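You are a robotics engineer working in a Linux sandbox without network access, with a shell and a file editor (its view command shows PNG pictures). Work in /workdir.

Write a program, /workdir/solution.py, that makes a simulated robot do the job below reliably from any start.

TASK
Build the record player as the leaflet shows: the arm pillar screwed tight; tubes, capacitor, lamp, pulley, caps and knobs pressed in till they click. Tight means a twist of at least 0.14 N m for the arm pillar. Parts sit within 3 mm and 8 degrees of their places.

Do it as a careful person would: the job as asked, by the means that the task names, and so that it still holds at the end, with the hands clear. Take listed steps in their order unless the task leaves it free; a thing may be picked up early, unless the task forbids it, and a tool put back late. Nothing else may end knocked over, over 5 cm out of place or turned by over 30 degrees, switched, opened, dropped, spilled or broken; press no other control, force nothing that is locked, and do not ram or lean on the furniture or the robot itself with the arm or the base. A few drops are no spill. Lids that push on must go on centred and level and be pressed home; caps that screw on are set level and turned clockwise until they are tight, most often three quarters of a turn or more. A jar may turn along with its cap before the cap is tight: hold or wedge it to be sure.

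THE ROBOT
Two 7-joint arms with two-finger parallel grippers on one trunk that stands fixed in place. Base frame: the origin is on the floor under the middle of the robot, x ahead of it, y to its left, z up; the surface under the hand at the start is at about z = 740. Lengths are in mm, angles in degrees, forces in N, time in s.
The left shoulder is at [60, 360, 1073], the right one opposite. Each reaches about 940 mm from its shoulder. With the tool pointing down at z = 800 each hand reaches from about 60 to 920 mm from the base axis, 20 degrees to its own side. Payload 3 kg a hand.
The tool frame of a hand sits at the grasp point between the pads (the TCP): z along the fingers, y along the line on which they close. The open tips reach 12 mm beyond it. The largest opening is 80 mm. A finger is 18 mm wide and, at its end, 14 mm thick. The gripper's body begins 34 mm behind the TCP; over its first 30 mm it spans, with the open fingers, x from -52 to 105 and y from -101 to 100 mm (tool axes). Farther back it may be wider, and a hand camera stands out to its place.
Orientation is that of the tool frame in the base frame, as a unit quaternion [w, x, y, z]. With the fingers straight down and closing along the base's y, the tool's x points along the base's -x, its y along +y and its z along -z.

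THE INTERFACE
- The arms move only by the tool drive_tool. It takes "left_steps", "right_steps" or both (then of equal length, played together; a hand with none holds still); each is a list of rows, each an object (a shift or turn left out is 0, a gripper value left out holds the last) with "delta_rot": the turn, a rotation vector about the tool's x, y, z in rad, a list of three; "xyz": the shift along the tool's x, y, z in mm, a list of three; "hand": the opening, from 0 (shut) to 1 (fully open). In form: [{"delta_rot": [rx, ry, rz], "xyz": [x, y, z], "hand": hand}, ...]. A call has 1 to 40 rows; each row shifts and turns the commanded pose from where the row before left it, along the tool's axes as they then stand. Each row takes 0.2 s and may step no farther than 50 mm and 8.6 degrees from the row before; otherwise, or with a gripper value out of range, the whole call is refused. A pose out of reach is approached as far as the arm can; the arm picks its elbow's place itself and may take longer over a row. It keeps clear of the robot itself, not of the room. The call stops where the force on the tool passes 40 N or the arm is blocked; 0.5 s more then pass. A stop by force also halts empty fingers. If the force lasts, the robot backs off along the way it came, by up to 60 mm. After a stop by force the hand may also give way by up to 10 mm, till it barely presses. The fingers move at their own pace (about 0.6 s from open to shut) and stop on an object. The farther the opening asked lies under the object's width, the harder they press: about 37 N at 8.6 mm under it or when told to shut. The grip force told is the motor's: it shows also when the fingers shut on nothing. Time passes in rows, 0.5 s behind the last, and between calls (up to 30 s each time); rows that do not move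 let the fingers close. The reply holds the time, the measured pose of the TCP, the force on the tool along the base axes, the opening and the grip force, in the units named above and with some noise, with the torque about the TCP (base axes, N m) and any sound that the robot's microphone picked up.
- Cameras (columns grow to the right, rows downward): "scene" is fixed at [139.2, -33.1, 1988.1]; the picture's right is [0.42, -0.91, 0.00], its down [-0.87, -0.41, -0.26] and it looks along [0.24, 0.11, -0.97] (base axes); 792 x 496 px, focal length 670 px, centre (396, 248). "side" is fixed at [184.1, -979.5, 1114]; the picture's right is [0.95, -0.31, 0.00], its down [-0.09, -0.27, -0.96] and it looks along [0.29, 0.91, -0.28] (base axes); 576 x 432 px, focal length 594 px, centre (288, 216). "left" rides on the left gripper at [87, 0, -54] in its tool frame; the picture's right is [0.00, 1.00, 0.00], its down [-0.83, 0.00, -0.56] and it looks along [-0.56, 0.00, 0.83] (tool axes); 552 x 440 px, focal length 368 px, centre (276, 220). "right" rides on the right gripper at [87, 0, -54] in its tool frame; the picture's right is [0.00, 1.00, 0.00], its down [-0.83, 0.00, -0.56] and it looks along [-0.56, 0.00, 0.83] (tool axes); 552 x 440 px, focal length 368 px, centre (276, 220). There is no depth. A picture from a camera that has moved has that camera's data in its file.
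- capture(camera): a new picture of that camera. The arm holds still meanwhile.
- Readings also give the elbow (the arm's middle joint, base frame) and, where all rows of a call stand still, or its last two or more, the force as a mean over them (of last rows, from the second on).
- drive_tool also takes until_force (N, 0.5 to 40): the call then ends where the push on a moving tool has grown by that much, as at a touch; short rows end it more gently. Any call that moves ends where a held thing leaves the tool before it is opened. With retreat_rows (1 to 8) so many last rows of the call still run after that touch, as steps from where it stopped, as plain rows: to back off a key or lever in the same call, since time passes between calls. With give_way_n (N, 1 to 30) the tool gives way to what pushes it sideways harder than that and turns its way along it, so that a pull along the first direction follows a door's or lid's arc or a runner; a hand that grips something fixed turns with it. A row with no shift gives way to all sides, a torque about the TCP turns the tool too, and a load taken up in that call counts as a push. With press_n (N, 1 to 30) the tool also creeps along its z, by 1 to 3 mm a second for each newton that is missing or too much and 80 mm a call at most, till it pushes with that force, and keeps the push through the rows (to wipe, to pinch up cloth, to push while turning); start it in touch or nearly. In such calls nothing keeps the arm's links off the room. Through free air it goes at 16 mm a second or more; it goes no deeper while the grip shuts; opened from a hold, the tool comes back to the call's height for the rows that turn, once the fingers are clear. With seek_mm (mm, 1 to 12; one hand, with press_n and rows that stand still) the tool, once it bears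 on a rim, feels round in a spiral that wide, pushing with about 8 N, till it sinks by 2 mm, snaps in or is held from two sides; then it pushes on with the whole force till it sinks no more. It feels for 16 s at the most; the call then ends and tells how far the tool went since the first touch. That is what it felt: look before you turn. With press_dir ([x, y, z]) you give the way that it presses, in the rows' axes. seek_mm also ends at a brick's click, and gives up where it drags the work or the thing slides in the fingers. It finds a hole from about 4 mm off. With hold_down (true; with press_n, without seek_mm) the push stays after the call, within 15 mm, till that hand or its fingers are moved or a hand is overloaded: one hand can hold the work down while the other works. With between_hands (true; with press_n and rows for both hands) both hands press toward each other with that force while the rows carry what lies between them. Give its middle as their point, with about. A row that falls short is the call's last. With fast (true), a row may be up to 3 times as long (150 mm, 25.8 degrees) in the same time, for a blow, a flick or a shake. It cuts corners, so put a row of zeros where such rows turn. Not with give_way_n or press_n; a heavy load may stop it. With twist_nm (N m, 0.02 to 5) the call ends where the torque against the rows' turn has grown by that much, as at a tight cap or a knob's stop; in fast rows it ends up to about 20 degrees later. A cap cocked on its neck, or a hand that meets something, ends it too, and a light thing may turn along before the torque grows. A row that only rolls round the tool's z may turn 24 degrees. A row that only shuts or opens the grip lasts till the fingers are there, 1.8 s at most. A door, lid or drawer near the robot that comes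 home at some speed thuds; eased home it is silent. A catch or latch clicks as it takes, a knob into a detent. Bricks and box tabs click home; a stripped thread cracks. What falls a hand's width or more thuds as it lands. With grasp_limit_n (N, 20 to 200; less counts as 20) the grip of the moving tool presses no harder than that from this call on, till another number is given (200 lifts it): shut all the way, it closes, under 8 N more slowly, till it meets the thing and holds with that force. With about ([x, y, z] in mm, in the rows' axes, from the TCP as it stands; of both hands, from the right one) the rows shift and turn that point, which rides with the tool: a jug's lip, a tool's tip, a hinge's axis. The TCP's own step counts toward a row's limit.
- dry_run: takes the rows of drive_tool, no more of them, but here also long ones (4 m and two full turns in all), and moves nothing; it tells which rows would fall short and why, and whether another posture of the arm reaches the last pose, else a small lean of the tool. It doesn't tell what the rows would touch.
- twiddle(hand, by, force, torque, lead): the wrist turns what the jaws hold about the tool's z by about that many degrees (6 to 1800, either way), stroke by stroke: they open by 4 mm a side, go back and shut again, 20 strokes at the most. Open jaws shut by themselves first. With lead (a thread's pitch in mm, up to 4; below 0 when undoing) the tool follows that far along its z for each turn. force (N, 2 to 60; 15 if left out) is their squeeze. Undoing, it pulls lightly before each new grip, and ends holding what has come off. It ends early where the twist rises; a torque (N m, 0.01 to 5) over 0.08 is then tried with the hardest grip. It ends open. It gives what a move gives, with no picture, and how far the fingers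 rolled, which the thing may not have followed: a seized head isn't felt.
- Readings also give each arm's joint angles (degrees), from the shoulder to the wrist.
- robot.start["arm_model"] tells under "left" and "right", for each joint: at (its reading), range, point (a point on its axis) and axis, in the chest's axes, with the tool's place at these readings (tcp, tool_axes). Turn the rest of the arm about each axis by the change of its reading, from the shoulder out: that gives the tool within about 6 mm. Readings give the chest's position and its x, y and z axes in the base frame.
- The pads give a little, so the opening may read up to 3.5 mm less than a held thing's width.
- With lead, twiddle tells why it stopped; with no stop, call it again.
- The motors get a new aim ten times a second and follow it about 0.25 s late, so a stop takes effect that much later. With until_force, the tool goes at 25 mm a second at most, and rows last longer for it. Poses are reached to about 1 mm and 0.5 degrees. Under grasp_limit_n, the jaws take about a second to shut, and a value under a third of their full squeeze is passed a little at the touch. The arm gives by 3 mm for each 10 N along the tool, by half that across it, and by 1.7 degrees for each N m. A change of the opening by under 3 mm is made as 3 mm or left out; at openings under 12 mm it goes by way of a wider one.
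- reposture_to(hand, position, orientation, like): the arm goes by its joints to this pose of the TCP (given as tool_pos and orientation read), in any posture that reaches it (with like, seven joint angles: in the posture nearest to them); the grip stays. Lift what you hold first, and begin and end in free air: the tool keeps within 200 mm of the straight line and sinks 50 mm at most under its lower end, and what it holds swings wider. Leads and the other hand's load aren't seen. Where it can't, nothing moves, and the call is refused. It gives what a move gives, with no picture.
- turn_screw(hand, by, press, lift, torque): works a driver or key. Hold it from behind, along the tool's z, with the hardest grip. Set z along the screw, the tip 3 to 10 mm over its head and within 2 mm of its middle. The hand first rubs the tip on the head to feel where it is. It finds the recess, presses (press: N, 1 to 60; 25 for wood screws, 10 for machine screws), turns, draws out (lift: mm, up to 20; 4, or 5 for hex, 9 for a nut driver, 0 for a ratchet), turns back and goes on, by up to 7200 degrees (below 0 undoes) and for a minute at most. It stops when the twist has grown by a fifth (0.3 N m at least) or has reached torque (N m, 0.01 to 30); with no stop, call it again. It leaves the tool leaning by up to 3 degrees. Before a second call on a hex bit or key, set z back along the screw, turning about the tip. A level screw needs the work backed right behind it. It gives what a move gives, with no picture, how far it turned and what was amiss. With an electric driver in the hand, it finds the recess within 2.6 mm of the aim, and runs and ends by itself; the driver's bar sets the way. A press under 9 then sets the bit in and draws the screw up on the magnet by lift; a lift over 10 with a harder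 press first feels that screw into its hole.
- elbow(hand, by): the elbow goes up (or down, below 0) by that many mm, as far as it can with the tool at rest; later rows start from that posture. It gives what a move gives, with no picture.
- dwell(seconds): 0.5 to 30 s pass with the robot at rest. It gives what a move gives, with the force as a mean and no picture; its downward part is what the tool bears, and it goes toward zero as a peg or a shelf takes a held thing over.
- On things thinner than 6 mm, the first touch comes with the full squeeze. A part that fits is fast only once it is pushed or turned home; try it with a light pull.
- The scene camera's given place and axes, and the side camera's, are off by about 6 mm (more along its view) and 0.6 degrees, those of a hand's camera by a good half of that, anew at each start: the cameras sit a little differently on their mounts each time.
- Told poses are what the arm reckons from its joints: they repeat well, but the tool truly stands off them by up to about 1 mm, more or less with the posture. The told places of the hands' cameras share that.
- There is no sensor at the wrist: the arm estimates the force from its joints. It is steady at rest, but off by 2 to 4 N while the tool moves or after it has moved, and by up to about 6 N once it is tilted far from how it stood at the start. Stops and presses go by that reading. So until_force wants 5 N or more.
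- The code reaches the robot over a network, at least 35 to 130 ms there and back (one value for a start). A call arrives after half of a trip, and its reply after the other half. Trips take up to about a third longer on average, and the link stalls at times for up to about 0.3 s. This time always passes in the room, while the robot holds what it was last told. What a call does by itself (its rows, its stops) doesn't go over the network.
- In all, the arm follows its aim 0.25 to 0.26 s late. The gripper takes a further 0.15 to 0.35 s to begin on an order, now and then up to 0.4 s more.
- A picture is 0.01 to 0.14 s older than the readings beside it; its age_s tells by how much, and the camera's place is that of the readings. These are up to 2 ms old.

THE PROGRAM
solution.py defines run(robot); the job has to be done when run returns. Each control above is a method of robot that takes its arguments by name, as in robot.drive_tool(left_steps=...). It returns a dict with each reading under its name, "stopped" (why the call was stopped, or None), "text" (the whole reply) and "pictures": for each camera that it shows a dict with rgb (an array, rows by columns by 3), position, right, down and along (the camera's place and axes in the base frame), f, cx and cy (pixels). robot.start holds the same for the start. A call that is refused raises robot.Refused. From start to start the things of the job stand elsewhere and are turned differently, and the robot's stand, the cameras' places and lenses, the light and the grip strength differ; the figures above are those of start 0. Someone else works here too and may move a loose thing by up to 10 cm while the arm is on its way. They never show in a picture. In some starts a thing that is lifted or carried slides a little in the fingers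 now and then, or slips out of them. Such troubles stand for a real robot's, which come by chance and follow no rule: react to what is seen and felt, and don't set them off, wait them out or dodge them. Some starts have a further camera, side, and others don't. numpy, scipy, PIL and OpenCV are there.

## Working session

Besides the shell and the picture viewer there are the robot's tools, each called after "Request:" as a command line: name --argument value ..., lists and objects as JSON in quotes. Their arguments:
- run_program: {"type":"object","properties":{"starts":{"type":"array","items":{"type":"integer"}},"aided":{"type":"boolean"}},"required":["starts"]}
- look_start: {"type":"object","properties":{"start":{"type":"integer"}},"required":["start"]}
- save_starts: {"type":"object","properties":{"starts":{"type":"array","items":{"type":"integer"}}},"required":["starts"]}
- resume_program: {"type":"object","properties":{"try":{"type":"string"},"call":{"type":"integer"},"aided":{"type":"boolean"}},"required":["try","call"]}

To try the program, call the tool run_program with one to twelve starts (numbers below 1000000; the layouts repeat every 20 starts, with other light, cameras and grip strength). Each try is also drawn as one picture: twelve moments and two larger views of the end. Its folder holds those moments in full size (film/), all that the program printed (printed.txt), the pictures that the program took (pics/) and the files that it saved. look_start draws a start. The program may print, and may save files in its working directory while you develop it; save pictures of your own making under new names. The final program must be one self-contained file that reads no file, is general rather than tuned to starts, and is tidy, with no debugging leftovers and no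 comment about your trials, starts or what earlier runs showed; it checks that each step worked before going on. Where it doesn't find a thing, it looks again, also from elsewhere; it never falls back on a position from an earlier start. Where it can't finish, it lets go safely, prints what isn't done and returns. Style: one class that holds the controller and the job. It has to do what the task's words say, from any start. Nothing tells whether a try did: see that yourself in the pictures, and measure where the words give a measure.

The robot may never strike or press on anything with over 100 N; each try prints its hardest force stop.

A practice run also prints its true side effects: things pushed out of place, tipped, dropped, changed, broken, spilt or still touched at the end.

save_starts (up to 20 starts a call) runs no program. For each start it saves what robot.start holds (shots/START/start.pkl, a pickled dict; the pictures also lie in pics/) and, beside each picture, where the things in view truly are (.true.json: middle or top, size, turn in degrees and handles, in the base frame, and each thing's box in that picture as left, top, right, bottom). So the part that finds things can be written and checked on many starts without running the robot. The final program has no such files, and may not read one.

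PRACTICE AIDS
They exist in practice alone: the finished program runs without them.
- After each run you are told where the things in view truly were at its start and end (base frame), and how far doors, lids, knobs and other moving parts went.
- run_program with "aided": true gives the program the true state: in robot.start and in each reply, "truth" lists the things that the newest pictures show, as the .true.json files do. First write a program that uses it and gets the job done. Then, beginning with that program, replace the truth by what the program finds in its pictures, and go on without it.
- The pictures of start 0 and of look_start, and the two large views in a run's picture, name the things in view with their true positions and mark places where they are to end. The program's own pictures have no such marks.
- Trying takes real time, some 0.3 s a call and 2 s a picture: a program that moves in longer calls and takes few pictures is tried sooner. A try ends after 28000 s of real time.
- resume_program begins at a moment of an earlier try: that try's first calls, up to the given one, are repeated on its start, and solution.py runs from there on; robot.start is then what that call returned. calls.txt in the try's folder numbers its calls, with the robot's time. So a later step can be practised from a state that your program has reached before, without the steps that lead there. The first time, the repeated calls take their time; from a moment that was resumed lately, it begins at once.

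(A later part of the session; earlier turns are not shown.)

View /workdir/view/a.png

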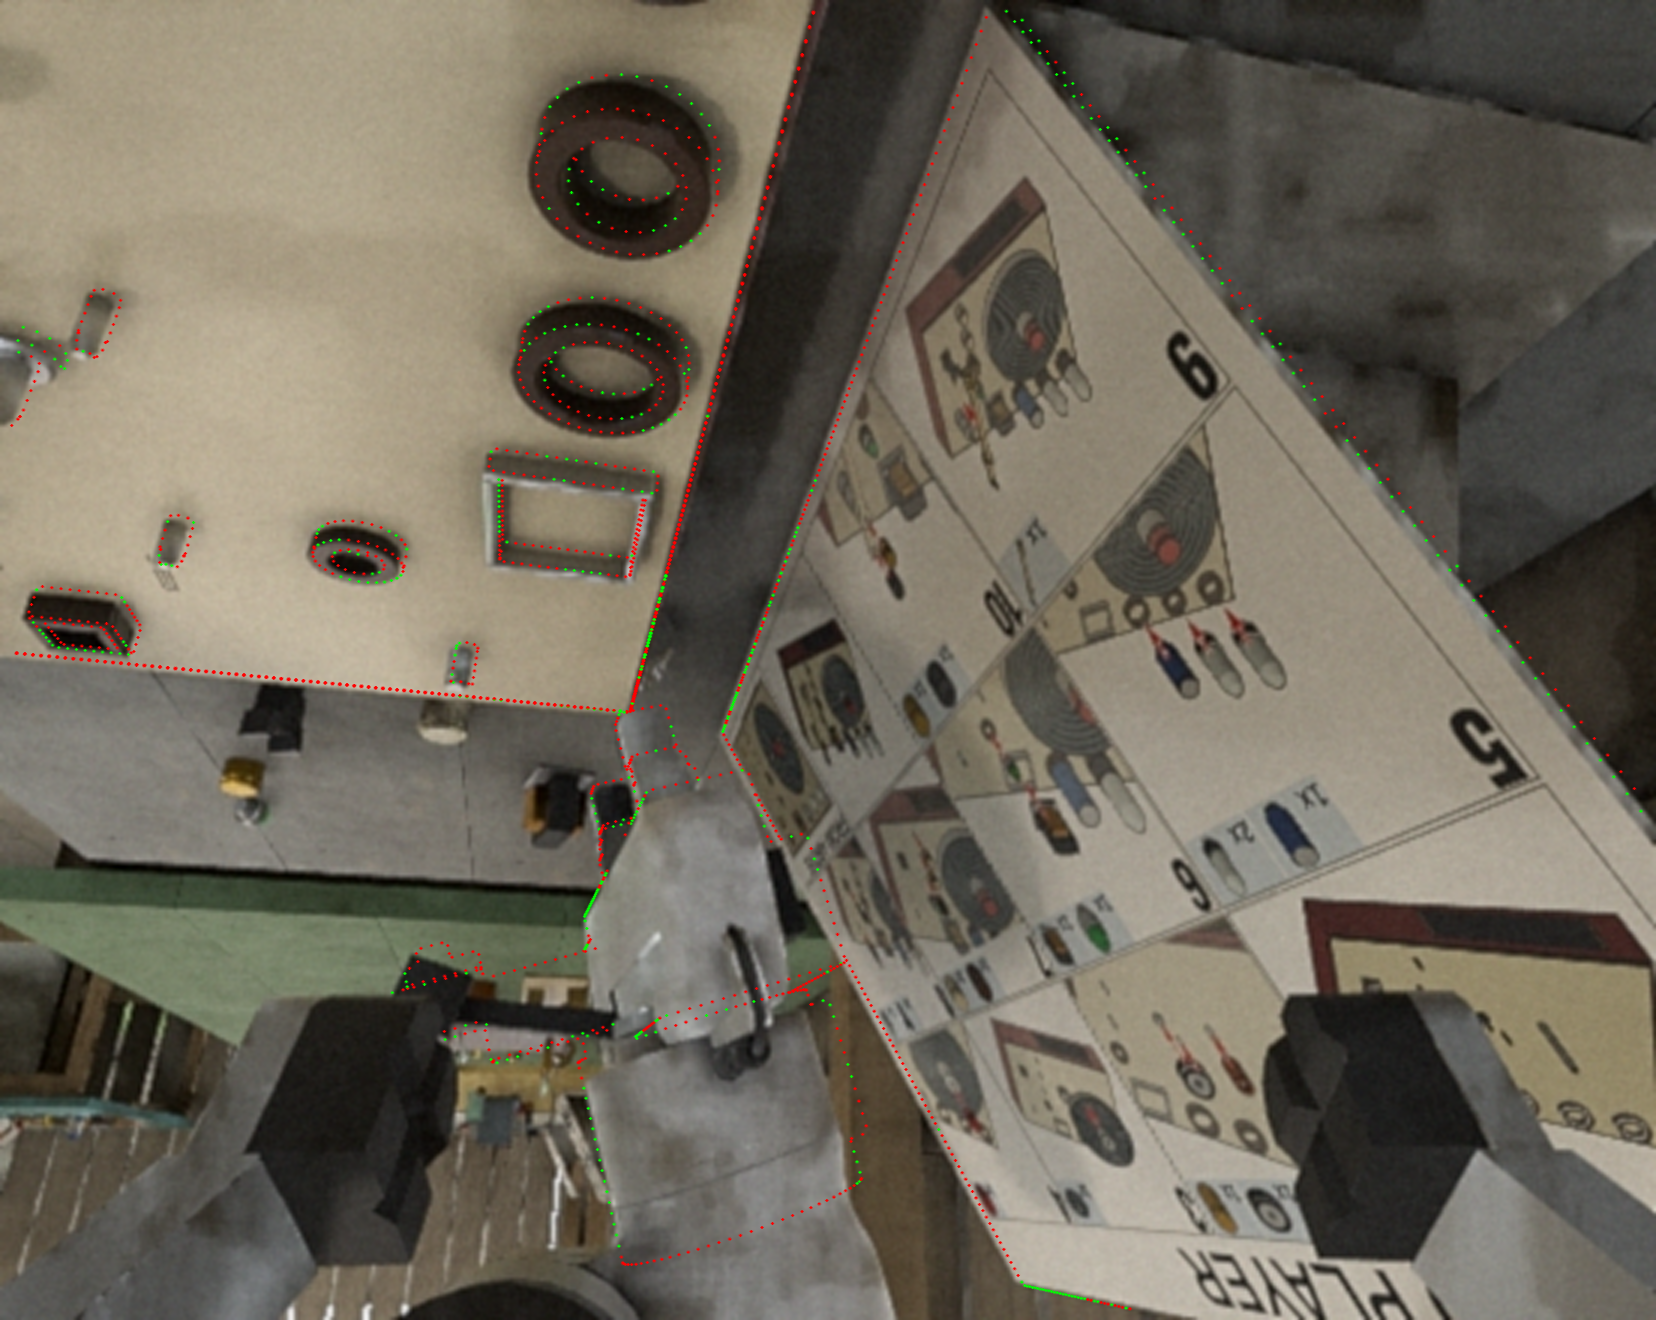

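```bash
cd /workdir && wc -l src/*.py dev/*.py && cat src/00_head.py src/10_models.py
```

```text
    80 src/00_head.py
   104 src/10_models.py
    54 src/12_robot.py
   197 src/20_vision.py
   236 src/30_find.py
   259 src/40_arms.py
   127 src/45_look.py
   198 src/50_plan.py
   186 src/60_handle.py
    22 src/70_job.py
  1486 dev/_all.py
    47 dev/base.py
    11 dev/build.py
    18 dev/colours.py
    15 dev/crops.py
    18 dev/deckfit.py
    24 dev/e1.py
    28 dev/e2.py
    36 dev/e3.py
    11 dev/e4.py
    15 dev/e5.py
    18 dev/e6.py
    14 dev/e7.py
    23 dev/e8.py
    14 dev/e9.py
    18 dev/fast.py
    22 dev/findtest.py
    15 dev/geo.py
    25 dev/hand.py
    23 dev/hooks.py
    24 dev/inhand.py
    54 dev/kin.py
    12 dev/montage.py
    14 dev/partcrops.py
    49 dev/partfit.py
    17 dev/plantest.py
    27 dev/rect.py
    18 dev/show.py
    16 dev/slides.py
     8 dev/t.py
    29 dev/t2.py
    77 dev/vis.py
    10 dev/why.py
  3699 total
"""Builds the record player of the leaflet with two arms and their hand cameras.

Every thing is modelled by a few rods and boxes. The same models serve to find the things in
pictures (by fitting their edges) and to choose grasps and paths that touch nothing else.
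Lengths are in mm; angles are in degrees unless they are joint angles or rotation vectors.
"""
import math
from copy import copy
from functools import cache
from types import SimpleNamespace as Record

import cv2
import numpy as np
from scipy import ndimage
from scipy.optimize import least_squares
from scipy.spatial.transform import Rotation

UP = np.array([0.0, 0.0, 1.0])
TOOL_DOWN = np.diag([-1.0, 1.0, -1.0])

# Colours as they look from above in neutral light.
WHITE = (225, 225, 225)
GREY = (105, 105, 100)
BEIGE = (205, 188, 150)
CREAM = (191, 184, 155)
PAPER = (190, 180, 165)
WINE = (135, 55, 55)
SOCKET = (62, 46, 44)
STEEL = (150, 152, 148)
GLASS = (106, 110, 106)
BLACK = (42, 42, 41)
COAL = (54, 54, 54)
SLATE = (66, 67, 69)
MAT = (53, 60, 63)
BRASS = (152, 122, 48)
COPPER = (135, 88, 52)
COIL = (138, 103, 52)
BROWN = (98, 71, 56)
RED = (152, 57, 56)
BLUE = (66, 92, 145)
GREEN = (66, 128, 78)


def rod(z0, z1, radius, colour, top_radius=None, hole=0.0, at=(0.0, 0.0)):
    """An upright cylinder or cone, possibly bored."""
    top_radius = radius if top_radius is None else top_radius
    at, widest = np.array(at, float), max(radius, top_radius)
    return Record(round=True, z0=z0, z1=z1, r0=radius, r1=top_radius, hole=hole, at=at,
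                  low=np.r_[at - widest, z0], high=np.r_[at + widest, z1], colour=np.log(colour))


def box(xs, ys, zs, colour):
    low, high = np.array([xs, ys, zs], float).T
    return Record(round=False, low=low, high=high, colour=np.log(colour))


def fence(at, inner, wall, height, colour):
    """Four walls round a rectangular seat of the given inner half sizes."""
    (x, y), (a, b) = at, inner
    return [box((x - a - wall, x + a + wall), sorted((y + s * b, y + s * (b + wall))), (0, height), colour)
            for s in (-1, 1)] + \
           [box(sorted((x + s * a, x + s * (a + wall))), (y - b, y + b), (0, height), colour) for s in (-1, 1)]


def turn(axis, degrees):
    return Rotation.from_euler(axis, degrees, degrees=True).as_matrix()


def spin(vector):
    return Rotation.from_rotvec(vector).as_matrix()


def rotvec(matrix):
    return Rotation.from_matrix(matrix).as_rotvec()


def unit(vector):
    return vector / np.maximum(np.linalg.norm(vector, axis=-1, keepdims=True), 1e-9)


DECK_HALF = (121.0, 166.0)
DECK_HEIGHT = 62.0
PIN = (150, 148, 140)


def pin(at, radius, height, foot=0.0):
    """A steel pin with a tapered tip."""
    return [rod(foot, height - 4, radius, PIN, at=at), rod(height - 4, height, radius, PIN, 0.6 * radius, at=at)]


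# The chassis, about the middle of its top: x to its back, y to its left.
DECK = [
    box((-121, 121), (-166, 166), (-0.3, 0), BEIGE), box((-121, 121), (-166, 166), (-DECK_HEIGHT, -0.3), WINE),
    rod(0, 8, 15.3, SOCKET, hole=10, at=(96.5, 140.4)), rod(0, 8, 15.3, SOCKET, hole=10, at=(96.5, 90.3)),
    rod(0, 7, 17.8, SOCKET, hole=12.6, at=(96.5, 36.1)), rod(0, 6, 11.8, SOCKET, hole=6.8, at=(36.2, -60.1)),
    *fence((92.2, -28), (17.9, 21), 2.4, 6.4, PIN), *fence((-50, -122.1), (7.9, 7.9), 3.2, 10, SOCKET),
    *pin((-23.9, 68), 4, 57.5), *pin((-3.05, 28.3), 2.5, 15), rod(0, 3.6, 7, PIN, at=(-23.9, 7.5)),
    *pin((-23.9, 7.5), 2.9, 20.3, 3.6), *pin((-10, -60.1), 3, 14.5), *pin((-56, -60.1), 3, 14.5),
    *pin((-100.1, -60.1), 3, 14.5), rod(0, 14.3, 3.4, PIN, at=(62.6, -121.9))]

# The leaflet's board, about the middle of its lower edge, with z up along it.
LEAFLET_HALF = 211.0
LEAFLET_LEAN = 31.0
LEAFLET = [box((0, 2), (-LEAFLET_HALF, LEAFLET_HALF), (0, 305), PAPER)]
LEAFLET_STAND = [box((20, 190), (-LEAFLET_HALF, LEAFLET_HALF), (0, 3), PAPER)]


SHAKY = 6.0
RELAY = 5.0


def grip(width, z0, z1, at=(0.0, 0.0), yaws=(0,), cost=0.0):
    """An upright stretch of a part that the pads can hold, and the headings from which they can."""
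    return [Record(width=width, z0=z0, z1=z1, at=np.r_[at, 0.0], yaw=yaw, cost=cost) for yaw in yaws]


def kind(shape, keys, grips=None, lies=None, symmetry=0):
    """A kind of part, about the middle of its underside as it is to stand.

    keys: colour, place and radius of its most telling patches. lies: tilt and height of the origin
    if it comes lying on its side. symmetry: how many ways round it looks alike (0: it is round).
    """
    grips = grips or grip(2 * shape[0].r0, shape[0].z0, shape[0].z1)
    return Record(shape=shape, keys=keys, grips=grips, lies=lies, symmetry=symmetry)


KINDS = {
    "platter": kind([rod(0, 17.2, 87.2, STEEL), rod(17.2, 17.4, 85.5, MAT), rod(17.2, 38, 18.9, STEEL, hole=4.5),
                     *[rod(17.4, 17.5, 30.2 + 9.6 * k, STEEL, hole=27.8 + 9.6 * k) for k in range(6)]],
                    [(STEEL, (0, 0, 34), 18)], grip(37.8, 18, 38)),
    "tone arm": kind([box((-6, 6), (-130, -10), (0, 10.5), CREAM), rod(0, 11, 12, CREAM, hole=3.5),
                      box((-6, 6), (10, 49), (0, 6.5), CREAM), *pin((0, 40), 3, 26, 6.5),
                      box((-10.8, 10.8), (-168, -131), (0, 13.3), CREAM), box((-5, 5), (-163, -139.5), (13.3, 14), BRASS)],
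                     [(BRASS, (0, -151, 14), 6)],
                     grip(12, 0, 10.5, (0, -30), (90, 270)) + grip(6, 8, 22, (0, 40), (0, 180), SHAKY), symmetry=1),
    "transformer": kind([box((-19.6, 19.6), (-17, 17), (0, 3.5), STEEL), box((-19.8, 19.8), (-8, 8), (3.5, 40), SLATE),
                         box((-9.8, 9.8), (-16.4, 16.4), (5, 32.5), COIL)], [(SLATE, (0, 0, 30), 14)],
                        grip(39.6, 6, 40, yaws=[90]) + grip(32.8, 8, 30, cost=0.5), symmetry=2),
    "capacitor": kind([rod(0, 3, 10, COAL, 11.7), rod(3, 10, 11.7, COAL), rod(10, 55.3, 15.7, BLUE)],
                      [(BLUE, (0, 0, 33), 17)], grip(31.4, 12, 54), (90, 16.0)),
    "idler wheel": kind([rod(0, 10, 20.6, BLACK, hole=14), rod(0, 10.2, 14, STEEL, hole=3.4)], [(STEEL, (0, 0, 10), 12)]),
    "tube": kind([rod(0, 10, 9, GREY), rod(10, 26, 15.3, COAL), rod(26, 62, 13.3, GLASS), rod(62, 73, 13.3, GLASS, 6)],
                 [(COAL, (0, 0, 18), 11), (GLASS, (0, 0, 50), 14)], grip(26.6, 26, 62) + grip(30.6, 10, 26), (94, 17.3)),
    "arm pillar": kind([rod(0, 36, 13.2, STEEL), *pin((0, 0), 2.9, 60, 36)], [(STEEL, (0, 0, 18), 13)], lies=(90, 13.2)),
    "spindle cap": kind([rod(0, 14.5, 16.1, RED)], [(RED, (0, 0, 10), 15)]),
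    "speed knob": kind([rod(0, 17, 13.4, BROWN)], [(BROWN, (0, 0, 12), 13)]),
    "control knob": kind([rod(0, 17.2, 11.5, CREAM)], [(CREAM, (0, 0, 15), 11)]),
    "bearing": kind([rod(0, 20.7, 11, COPPER, hole=4.6)], [(COPPER, (0, 0, 14), 11)]),
    "pivot cap": kind([rod(0, 15.8, 10.8, BRASS)], [(BRASS, (0, 0, 11), 11)]),
    "pulley": kind([rod(0, 17, 7.9, BRASS)], [(BRASS, (0, 0, 11), 8)]),
    "lamp": kind([rod(0, 2.5, 4.6, STEEL, 6.3), rod(2.5, 6.8, 6.3, STEEL), rod(6.8, 15, 8.8, STEEL),
                  rod(15, 20.3, 7.5, GREEN, 6.8), rod(20.3, 23.5, 6.8, GREEN, 3.7)],
                 [(GREEN, (0, 0, 19), 5)], grip(17.6, 6.8, 15), (90, 9.0)),
    "arm rest": kind([box((-6.7, 6.7), (-6.7, 6.7), (0, 32), COAL), box((-12.4, 12.4), (-7, 7), (32, 36), COAL),
                      box((7.5, 13), (-7, 7), (36, 44.2), COAL), box((-13, -7.5), (-7, 7), (36, 44.2), COAL)],
                     [(COAL, (0, 0, 28), 11)], grip(14, 12, 36) + grip(26, 33, 44, yaws=[90], cost=0.5), symmetry=2),
    "counterweight": kind([rod(0, 15, 11.8, SLATE, hole=3.4)], [(COAL, (0, 0, 9), 11)]),
}


def step(name, place, entry, yaw=0.0, clicks=False, on="chassis", short=0.0):
    """Where a part ends on the thing that carries it, and the height at which it first meets its pin or socket.

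    short: how far above its place the fingers have to let it go, for want of room.
    """
    return Record(name=name, place=np.array(place, float), lead=entry - place[2], yaw=yaw, clicks=clicks, on=on, short=short)


# The leaflet's steps, in their order.
STEPS = [
    step("bearing", (-23.9, 68, 0), 57.5), step("pulley", (-3.05, 28.3, 0), 15, clicks=True),
    step("idler wheel", (-23.9, 7.5, 3.6), 20.3),
    step("platter", (-23.9, 68, 5), 57.5),
    step("spindle cap", (-23.9, 68, 45), 57.5, clicks=True),
    step("capacitor", (96.5, 36.1, 0), 7, clicks=True), step("tube", (96.5, 90.3, 0), 8, clicks=True),
    step("tube", (96.5, 140.4, 0), 8, clicks=True),
    step("lamp", (36.2, -60.1, 0), 6, clicks=True, short=3.0), step("transformer", (92.2, -28, 0), 6.4, 90),
    step("speed knob", (-10, -60.1, 0), 14.5, clicks=True), step("control knob", (-56, -60.1, 0), 14.5, clicks=True),
    step("control knob", (-100.1, -60.1, 0), 14.5, clicks=True),
    step("arm pillar", (62.6, -121.9, 0), 14.3), step("arm rest", (-50, -122.1, 0), 10, 90),
    step("tone arm", (62.6, -121.9, 36), 60, -90),
    step("counterweight", (0, 40, 6.5), 26, on="tone arm"), step("pivot cap", (62.6, -121.9, 47), 60, clicks=True)]

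SURE = 0.4
```

```bash
cd /workdir && cat src/12_robot.py src/20_vision.py
```

```text
def mirrored(opening, pieces):
    """Boxes on both fingers; their y counts outward from the pad's face."""
    return [box(xs, sorted(side * (opening / 2 + y) for y in ys), zs, colour) for xs, ys, zs, colour in pieces for side in (-1, 1)]


# A finger as the hand's camera sees it (pad, plate and slanting stem), and the room that it takes.
STEM = [((-9, 9), (8.2, 18), (-11, -6.8), WHITE), ((-9.5, 9.5), (10, 22), (-17, -11), WHITE),
        ((-10.5, 10.5), (12, 26), (-36, -17), WHITE)]
FINGER_SEEN = [((-7.5, 9.1), (-0.4, 9.3), (-6.5, 9.05), BLACK), ((-7, 9), (9.3, 14.4), (-6.8, 9.05), WHITE)] + STEM
FINGERTIP = [((-9, 9), (0, 14.5), (-6.8, 12), BLACK)]

# The gripper's body, the box on its back, the camera with its stalk, and the wrist.
HAND = [box((-17.5, 17.5), (-103, 103), (-60, -34), STEEL), box((-31, 31), (-103, 103), (-104, -60), STEEL),
        box((-52, -28), (-17, 17), (-82, -46.5), STEEL), box((84, 95), (-14, 14), (-56, -50), BLACK),
        box((74, 100), (-14, 14), (-62, -56), BLACK), box((74, 107), (-14, 14), (-81, -63), BLACK),
        box((30, 76), (-10, 10), (-95, -66), BLACK),
        rod(-175, -104, 46, STEEL), box((-25, 25), (40, 93), (-155, -113), STEEL)]

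# Balls round the arm: the joint whose point they hang on, whose axis they lie along, how far, and their radii.
ARM_BALLS = [(6, 6, 90, 52), (6, 6, 125, 52), (4, 5, 0, 62), (4, 5, 55, 58), (4, 5, -55, 58),
             (4, 4, 90, 85), (4, 4, 180, 80), (4, 4, 270, 72), (3, 3, 0, 100)]

NEAT_POSTURE = np.radians([0, 20, 0, 110, 0, 55, 0])

# How high the hand waits above a grasp for its first and second look, and the room beside each pad.
HOVER, NEAR = 85.0, 30.0
GAP = 3.0

# Steps of a row (mm) for going where something might stand, and for meeting what does.
CAUTIOUS, GENTLE = 2.4, 1.0


class Trouble(Exception):
    """A step didn't go as planned."""


class RecordPlayerBuilder:
    def __init__(self, robot):
        self.robot, self.heard = robot, ""
        self.arms = [self.read_arm("left", 1), self.read_arm("right", -1)]
        self.absorb(robot.start)
        for arm in self.arms:
            arm.camera = self.read_camera(arm)
            arm.rest = self.postures(arm, np.array([[340.0, 470.0 * arm.sign, 1120.0]]), turn("y", 10)[None] @ TOOL_DOWN)[0][0]
        self.columns = [Record(shape=[rod(-400, 90, 100, STEEL)], p=arm.points[0], R=np.eye(3)) for arm in self.arms]
        self.table = 740.0
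        self.deck = self.leaflet = None
        self.surroundings, self.loose, self.built = [], [], []
        self.hand_skin = self.skin(HAND, 6.0)

    def things(self, but=None):
        known = [self.deck, self.leaflet] + self.loose + self.built
        return [thing for thing in known if thing is not None and thing is not but]

    # ------------------------------------------------------------------ models in pictures

    @staticmethod
    def cast_solid(solid, eye, rays):
        """Where rays from the eye first meet a solid: distances (inf for a miss) and normals."""
        rays = np.where(np.abs(rays) < 1e-9, 1e-9, rays)
        if not solid.round:
            one, other = (solid.low - eye) / rays, (solid.high - eye) / rays
            entry = np.minimum(one, other)
            depth = entry.max(1)
            depth[(depth > np.maximum(one, other).min(1)) | (depth < 0)] = np.inf
            return depth, -np.sign(rays) * np.eye(3)[entry.argmax(1)]
        start, flat = eye[:2] - solid.at, rays[:, :2]
        taper = (solid.r1 - solid.r0) / (solid.z1 - solid.z0)
        height, radius = (solid.z1, solid.r1) if eye[2] > solid.z0 else (solid.z0, solid.r0)
        depth = (height - eye[2]) / rays[:, 2]
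        off = np.hypot(*(start + depth[:, None] * flat).T)
        depth[(off > radius) | (off < solid.hole) | (depth < 0)] = np.inf
        normal = np.outer(-np.sign(rays[:, 2]), UP)
        walls = [(solid.r0, taper, 1)] + ([(solid.hole, 0.0, -1)] if solid.hole else [])
        for radius, slope, side in walls:
            level = radius + slope * (eye[2] - solid.z0)
            a = (flat ** 2).sum(1) - (slope * rays[:, 2]) ** 2 + 1e-12
            b = flat @ start - level * slope * rays[:, 2]
            square = b * b - a * (start @ start - level * level)
            t = (-b - side * np.sqrt(np.maximum(square, 0))) / a
            z = eye[2] + t * rays[:, 2]
            hit = (square > 0) & (t > 0) & (t < depth) & (z >= solid.z0) & (z <= solid.z1)
            depth[hit] = t[hit]
            normal[hit, :2] = side * unit(start + t[hit, None] * flat[hit])
            normal[hit, 2] = -slope
        return depth, unit(normal)

    @staticmethod
    def may_hit(low, high, eye, rays):
        """Which rays pass through the ball round a box."""
        towards = (low + high) / 2 - eye
        return towards @ towards - np.maximum(rays @ towards, 0) ** 2 < (high - low) @ (high - low) / 4 + 1

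    def cast(self, view, pixels, things):
        """What pixels should show: depth, log colour and the index of the thing (-1 for the table)."""
        rays = self.rays(view, pixels)
        depth = (self.table - view.p[2]) / np.minimum(rays[:, 2], -1e-6)
        colour = np.tile(np.log(GREY), (len(rays), 1))
        index = np.full(len(rays), -1)
        for number, thing in enumerate(things):
            eye, local = (view.p - thing.p) @ thing.R, rays @ thing.R
            reached = np.flatnonzero(self.may_hit(*self.bounds(thing.shape), eye, local))
            for solid in thing.shape if len(reached) else ():
                near = reached[self.may_hit(solid.low, solid.high, eye, local[reached])]
                if len(near):
                    found, normal = self.cast_solid(solid, eye, local[near])
                    first = found < depth[near]
                    near = near[first]
                    shade = np.log(0.6 + 0.4 * np.maximum(normal[first] @ thing.R[2], -0.3))
                    depth[near], index[near] = found[first], number
                    colour[near] = solid.colour + shade[:, None]
        return depth, colour, index

    @staticmethod
    def bounds(shape):
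        return np.min([solid.low for solid in shape], 0), np.max([solid.high for solid in shape], 0)

    @staticmethod
    def rays(view, pixels):
        return unit(np.c_[(pixels - view.centre) / view.f, np.ones(len(pixels))] @ view.R.T)

    @staticmethod
    def project(view, points):
        local = (points - view.p) @ view.R
        return view.centre + view.f * local[..., :2] / np.maximum(local[..., 2:], 1.0)

    @staticmethod
    def in_frame(view, pixels, border=0):
        size = np.array(view.log.shape[1::-1]) - 1
        return ((pixels >= border) & (pixels <= size - border)).all(-1)

    @staticmethod
    def sample(image, pixels):
        grid = np.asarray(pixels, np.float32)
        return cv2.remap(image, grid.reshape(len(grid), -1, 2), None, cv2.INTER_LINEAR,
                         borderMode=cv2.BORDER_REPLICATE).reshape(grid.shape[:-1] + image.shape[2:])

    @staticmethod
    def outline(shape, eye, step):
        """Points and tangents along a shape's edges and along its contours as seen from the eye."""
        points, tangents, lines = [], [], []
        for s in shape:
            if not s.round:
                for axis in range(3):
                    for corner in np.ndindex(2, 2):
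                        start = np.where(np.insert(corner, axis, 0), s.high, s.low)
                        lines.append((start, np.where(np.arange(3) == axis, s.high, start)))
                continue
            for z, r in ((s.z0, s.r0), (s.z1, s.r1), (s.z0, s.hole), (s.z1, s.hole)):
                if r:
                    angle = np.linspace(0, 2 * np.pi, max(8, int(2 * np.pi * r / step)), endpoint=False)
                    cos, sin = np.cos(angle), np.sin(angle)
                    points.append(np.c_[s.at[0] + r * cos, s.at[1] + r * sin, np.full(len(cos), z)])
                    tangents.append(np.c_[-sin, cos, 0 * cos])
            away = eye[:2] - s.at
            level = (s.r0 + (s.r1 - s.r0) * (eye[2] - s.z0) / (s.z1 - s.z0)) / (np.hypot(*away) + 1e-9)
            for side in (-1, 1) if abs(level) < 1 else ():
                angle = math.atan2(away[1], away[0]) + side * math.acos(level)
                out = np.array([math.cos(angle), math.sin(angle)])
                lines.append((np.r_[s.at + s.r0 * out, s.z0], np.r_[s.at + s.r1 * out, s.z1]))
        for start, end in lines:
            count = int(np.linalg.norm(end - start) / step + 0.5)
            if count:
                points.append(start + np.outer((np.arange(count) + 0.5) / count, end - start))
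                tangents.append(np.tile(unit(end - start), (count, 1)))
        return np.vstack(points), np.vstack(tangents)

    def edges(self, view, thing, others, spacing=3.0):
        """The thing's visible edges: points, pixels, normals and the colour step across each."""
        eye = (view.p - thing.p) @ thing.R
        low, high = self.bounds(thing.shape)
        step = spacing * np.linalg.norm(eye - (low + high) / 2) / view.f
        local, tangents = self.outline(thing.shape, eye, step)
        points = local @ thing.R.T + thing.p
        pixels = self.project(view, points)
        along = unit(self.project(view, points + 0.1 * tangents @ thing.R.T) - pixels)
        normals = np.c_[-along[:, 1], along[:, 0]]
        keep = np.flatnonzero(self.in_frame(view, pixels, 3))
        probes = pixels[keep] + np.array([0, 0.7, -0.7])[:, None, None] * normals[keep]
        depth, colour, index = self.cast(view, probes.reshape(-1, 2), [thing] + others)
        colour, index = colour.reshape(3, -1, 3), index.reshape(3, -1)
        contrast = colour[1] - colour[2]
        plain = np.linalg.norm(contrast, axis=1) > 0.4
        faint = ~plain & (index[1] != index[2])
        contrast[faint] = 1.0
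        seen = depth[:len(keep)] > np.linalg.norm(points[keep] - view.p, axis=1) - 1.0
        seen &= (plain | faint) & (index[1:] == 0).any(0)
        keep = keep[seen]
        return Record(index=keep, points=points[keep], pixels=pixels[keep], normals=normals[keep],
                      contrast=unit(contrast[seen]), faint=faint[seen])

    @staticmethod
    def response(gradient, edges):
        """How strongly colour gradients (edge, trial, colour) agree with the edges' expected steps."""
        strength = np.einsum("ntc,nc->nt", gradient, edges.contrast)
        return np.where(edges.faint[:, None], 0.7 * np.abs(strength), strength)

    def match(self, view, edges, reach):
        """For each model edge, the offset of the picture's edge along its normal, and its strength."""
        offsets = np.arange(-reach - 0.5, reach + 0.6, 0.5)
        line = edges.pixels[:, None] + offsets[:, None] * edges.normals[:, None]
        half = 0.6 * edges.normals[:, None]
        ahead, behind = self.sample(view.rgb, line + half), self.sample(view.rgb, line - half)
        mean = self.sample(view.smooth, edges.pixels)[:, None]
        strength = self.response((ahead - behind) / mean, edges)
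        middle = strength[:, 1:-1]
        peak = (middle >= strength[:, :-2]) & (middle > strength[:, 2:])
        merit = peak * np.sqrt(np.clip(middle, 0, 0.6)) * np.exp(-0.5 * (offsets[1:-1] / reach) ** 2)
        best, rows = merit.argmax(1) + 1, np.arange(len(line))
        before, top, after = (strength[rows, best + k] for k in (-1, 0, 1))
        shift = 0.25 * (before - after) / np.minimum(before - 2 * top + after, -1e-6)
        top = np.minimum(top, np.where(edges.faint, 0.13, 1.0)) * (merit.max(1) > 0)
        return offsets[best] + np.clip(shift, -0.25, 0.25), top

    def mismatch(self, view, thing, others, reach):
        """The offsets and strengths of a thing's edges, and how they change as it shifts and turns."""
        edges = self.edges(view, thing, others)
        if not len(edges.pixels):
            return np.zeros(0), np.zeros(0), np.zeros((0, 3)), np.zeros((0, 3))
        local = (edges.points - view.p) @ view.R
        slant = (edges.normals * local[:, :2]).sum(1) / local[:, 2]
        push = np.c_[edges.normals, -slant] * view.f / local[:, 2:] @ view.R.T
        return *self.match(view, edges, reach), push, edges.points

    @staticmethod
    def solve(rows, offset, strength, reach, sofar):
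        """The step that best removes the offsets, heedless of stray ones, and the share of edges that then fit."""
        trust, step = np.clip((strength - 0.05) / 0.25, 0, 1), np.zeros(len(sofar))
        for width in reach * np.array([1, 0.6, 0.4, 0.3, 0.3]):
            weight = trust / (1 + ((offset - rows @ step) / width) ** 2) ** 2
            step = np.linalg.solve(rows.T @ (rows * weight[:, None]) + np.eye(len(step)), rows.T @ (weight * offset) - sofar)
        fits = np.clip(strength / 0.15, 0, 1) * (np.abs(offset - rows @ step) < 1.2)
        return step, float(fits.sum() / max(len(fits), 1))

    def fit(self, views, thing, others, freedom, reaches=(6, 3, 2, 1.5), axes=np.eye(3), pivot=None):
        """Moves the thing till its edges lie on those of the pictures; gives the share that do.

        freedom: how far it may be expected to shift (mm) and turn (degrees) along each of the axes.
        """
        basis = np.kron(np.eye(2), axes) * np.r_[freedom[:3], np.radians(freedom[3:])]
        pivot = thing.p if pivot is None else pivot
        total, share = np.zeros(6), 0.0
        for reach in reaches:
            found = [self.mismatch(view, thing, others + [view.fingers], reach) for view in views]
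            offset, strength, push, points = map(np.concatenate, zip(*found))
            step, share = self.solve(np.c_[push, np.cross(points - pivot, push)] @ basis, offset, strength, reach, total)
            total += step
            shift, rotation = (basis @ step)[:3], spin((basis @ step)[3:])
            thing.p, thing.R, pivot = pivot + shift + rotation @ (thing.p - pivot), rotation @ thing.R, pivot + shift
        return share
```

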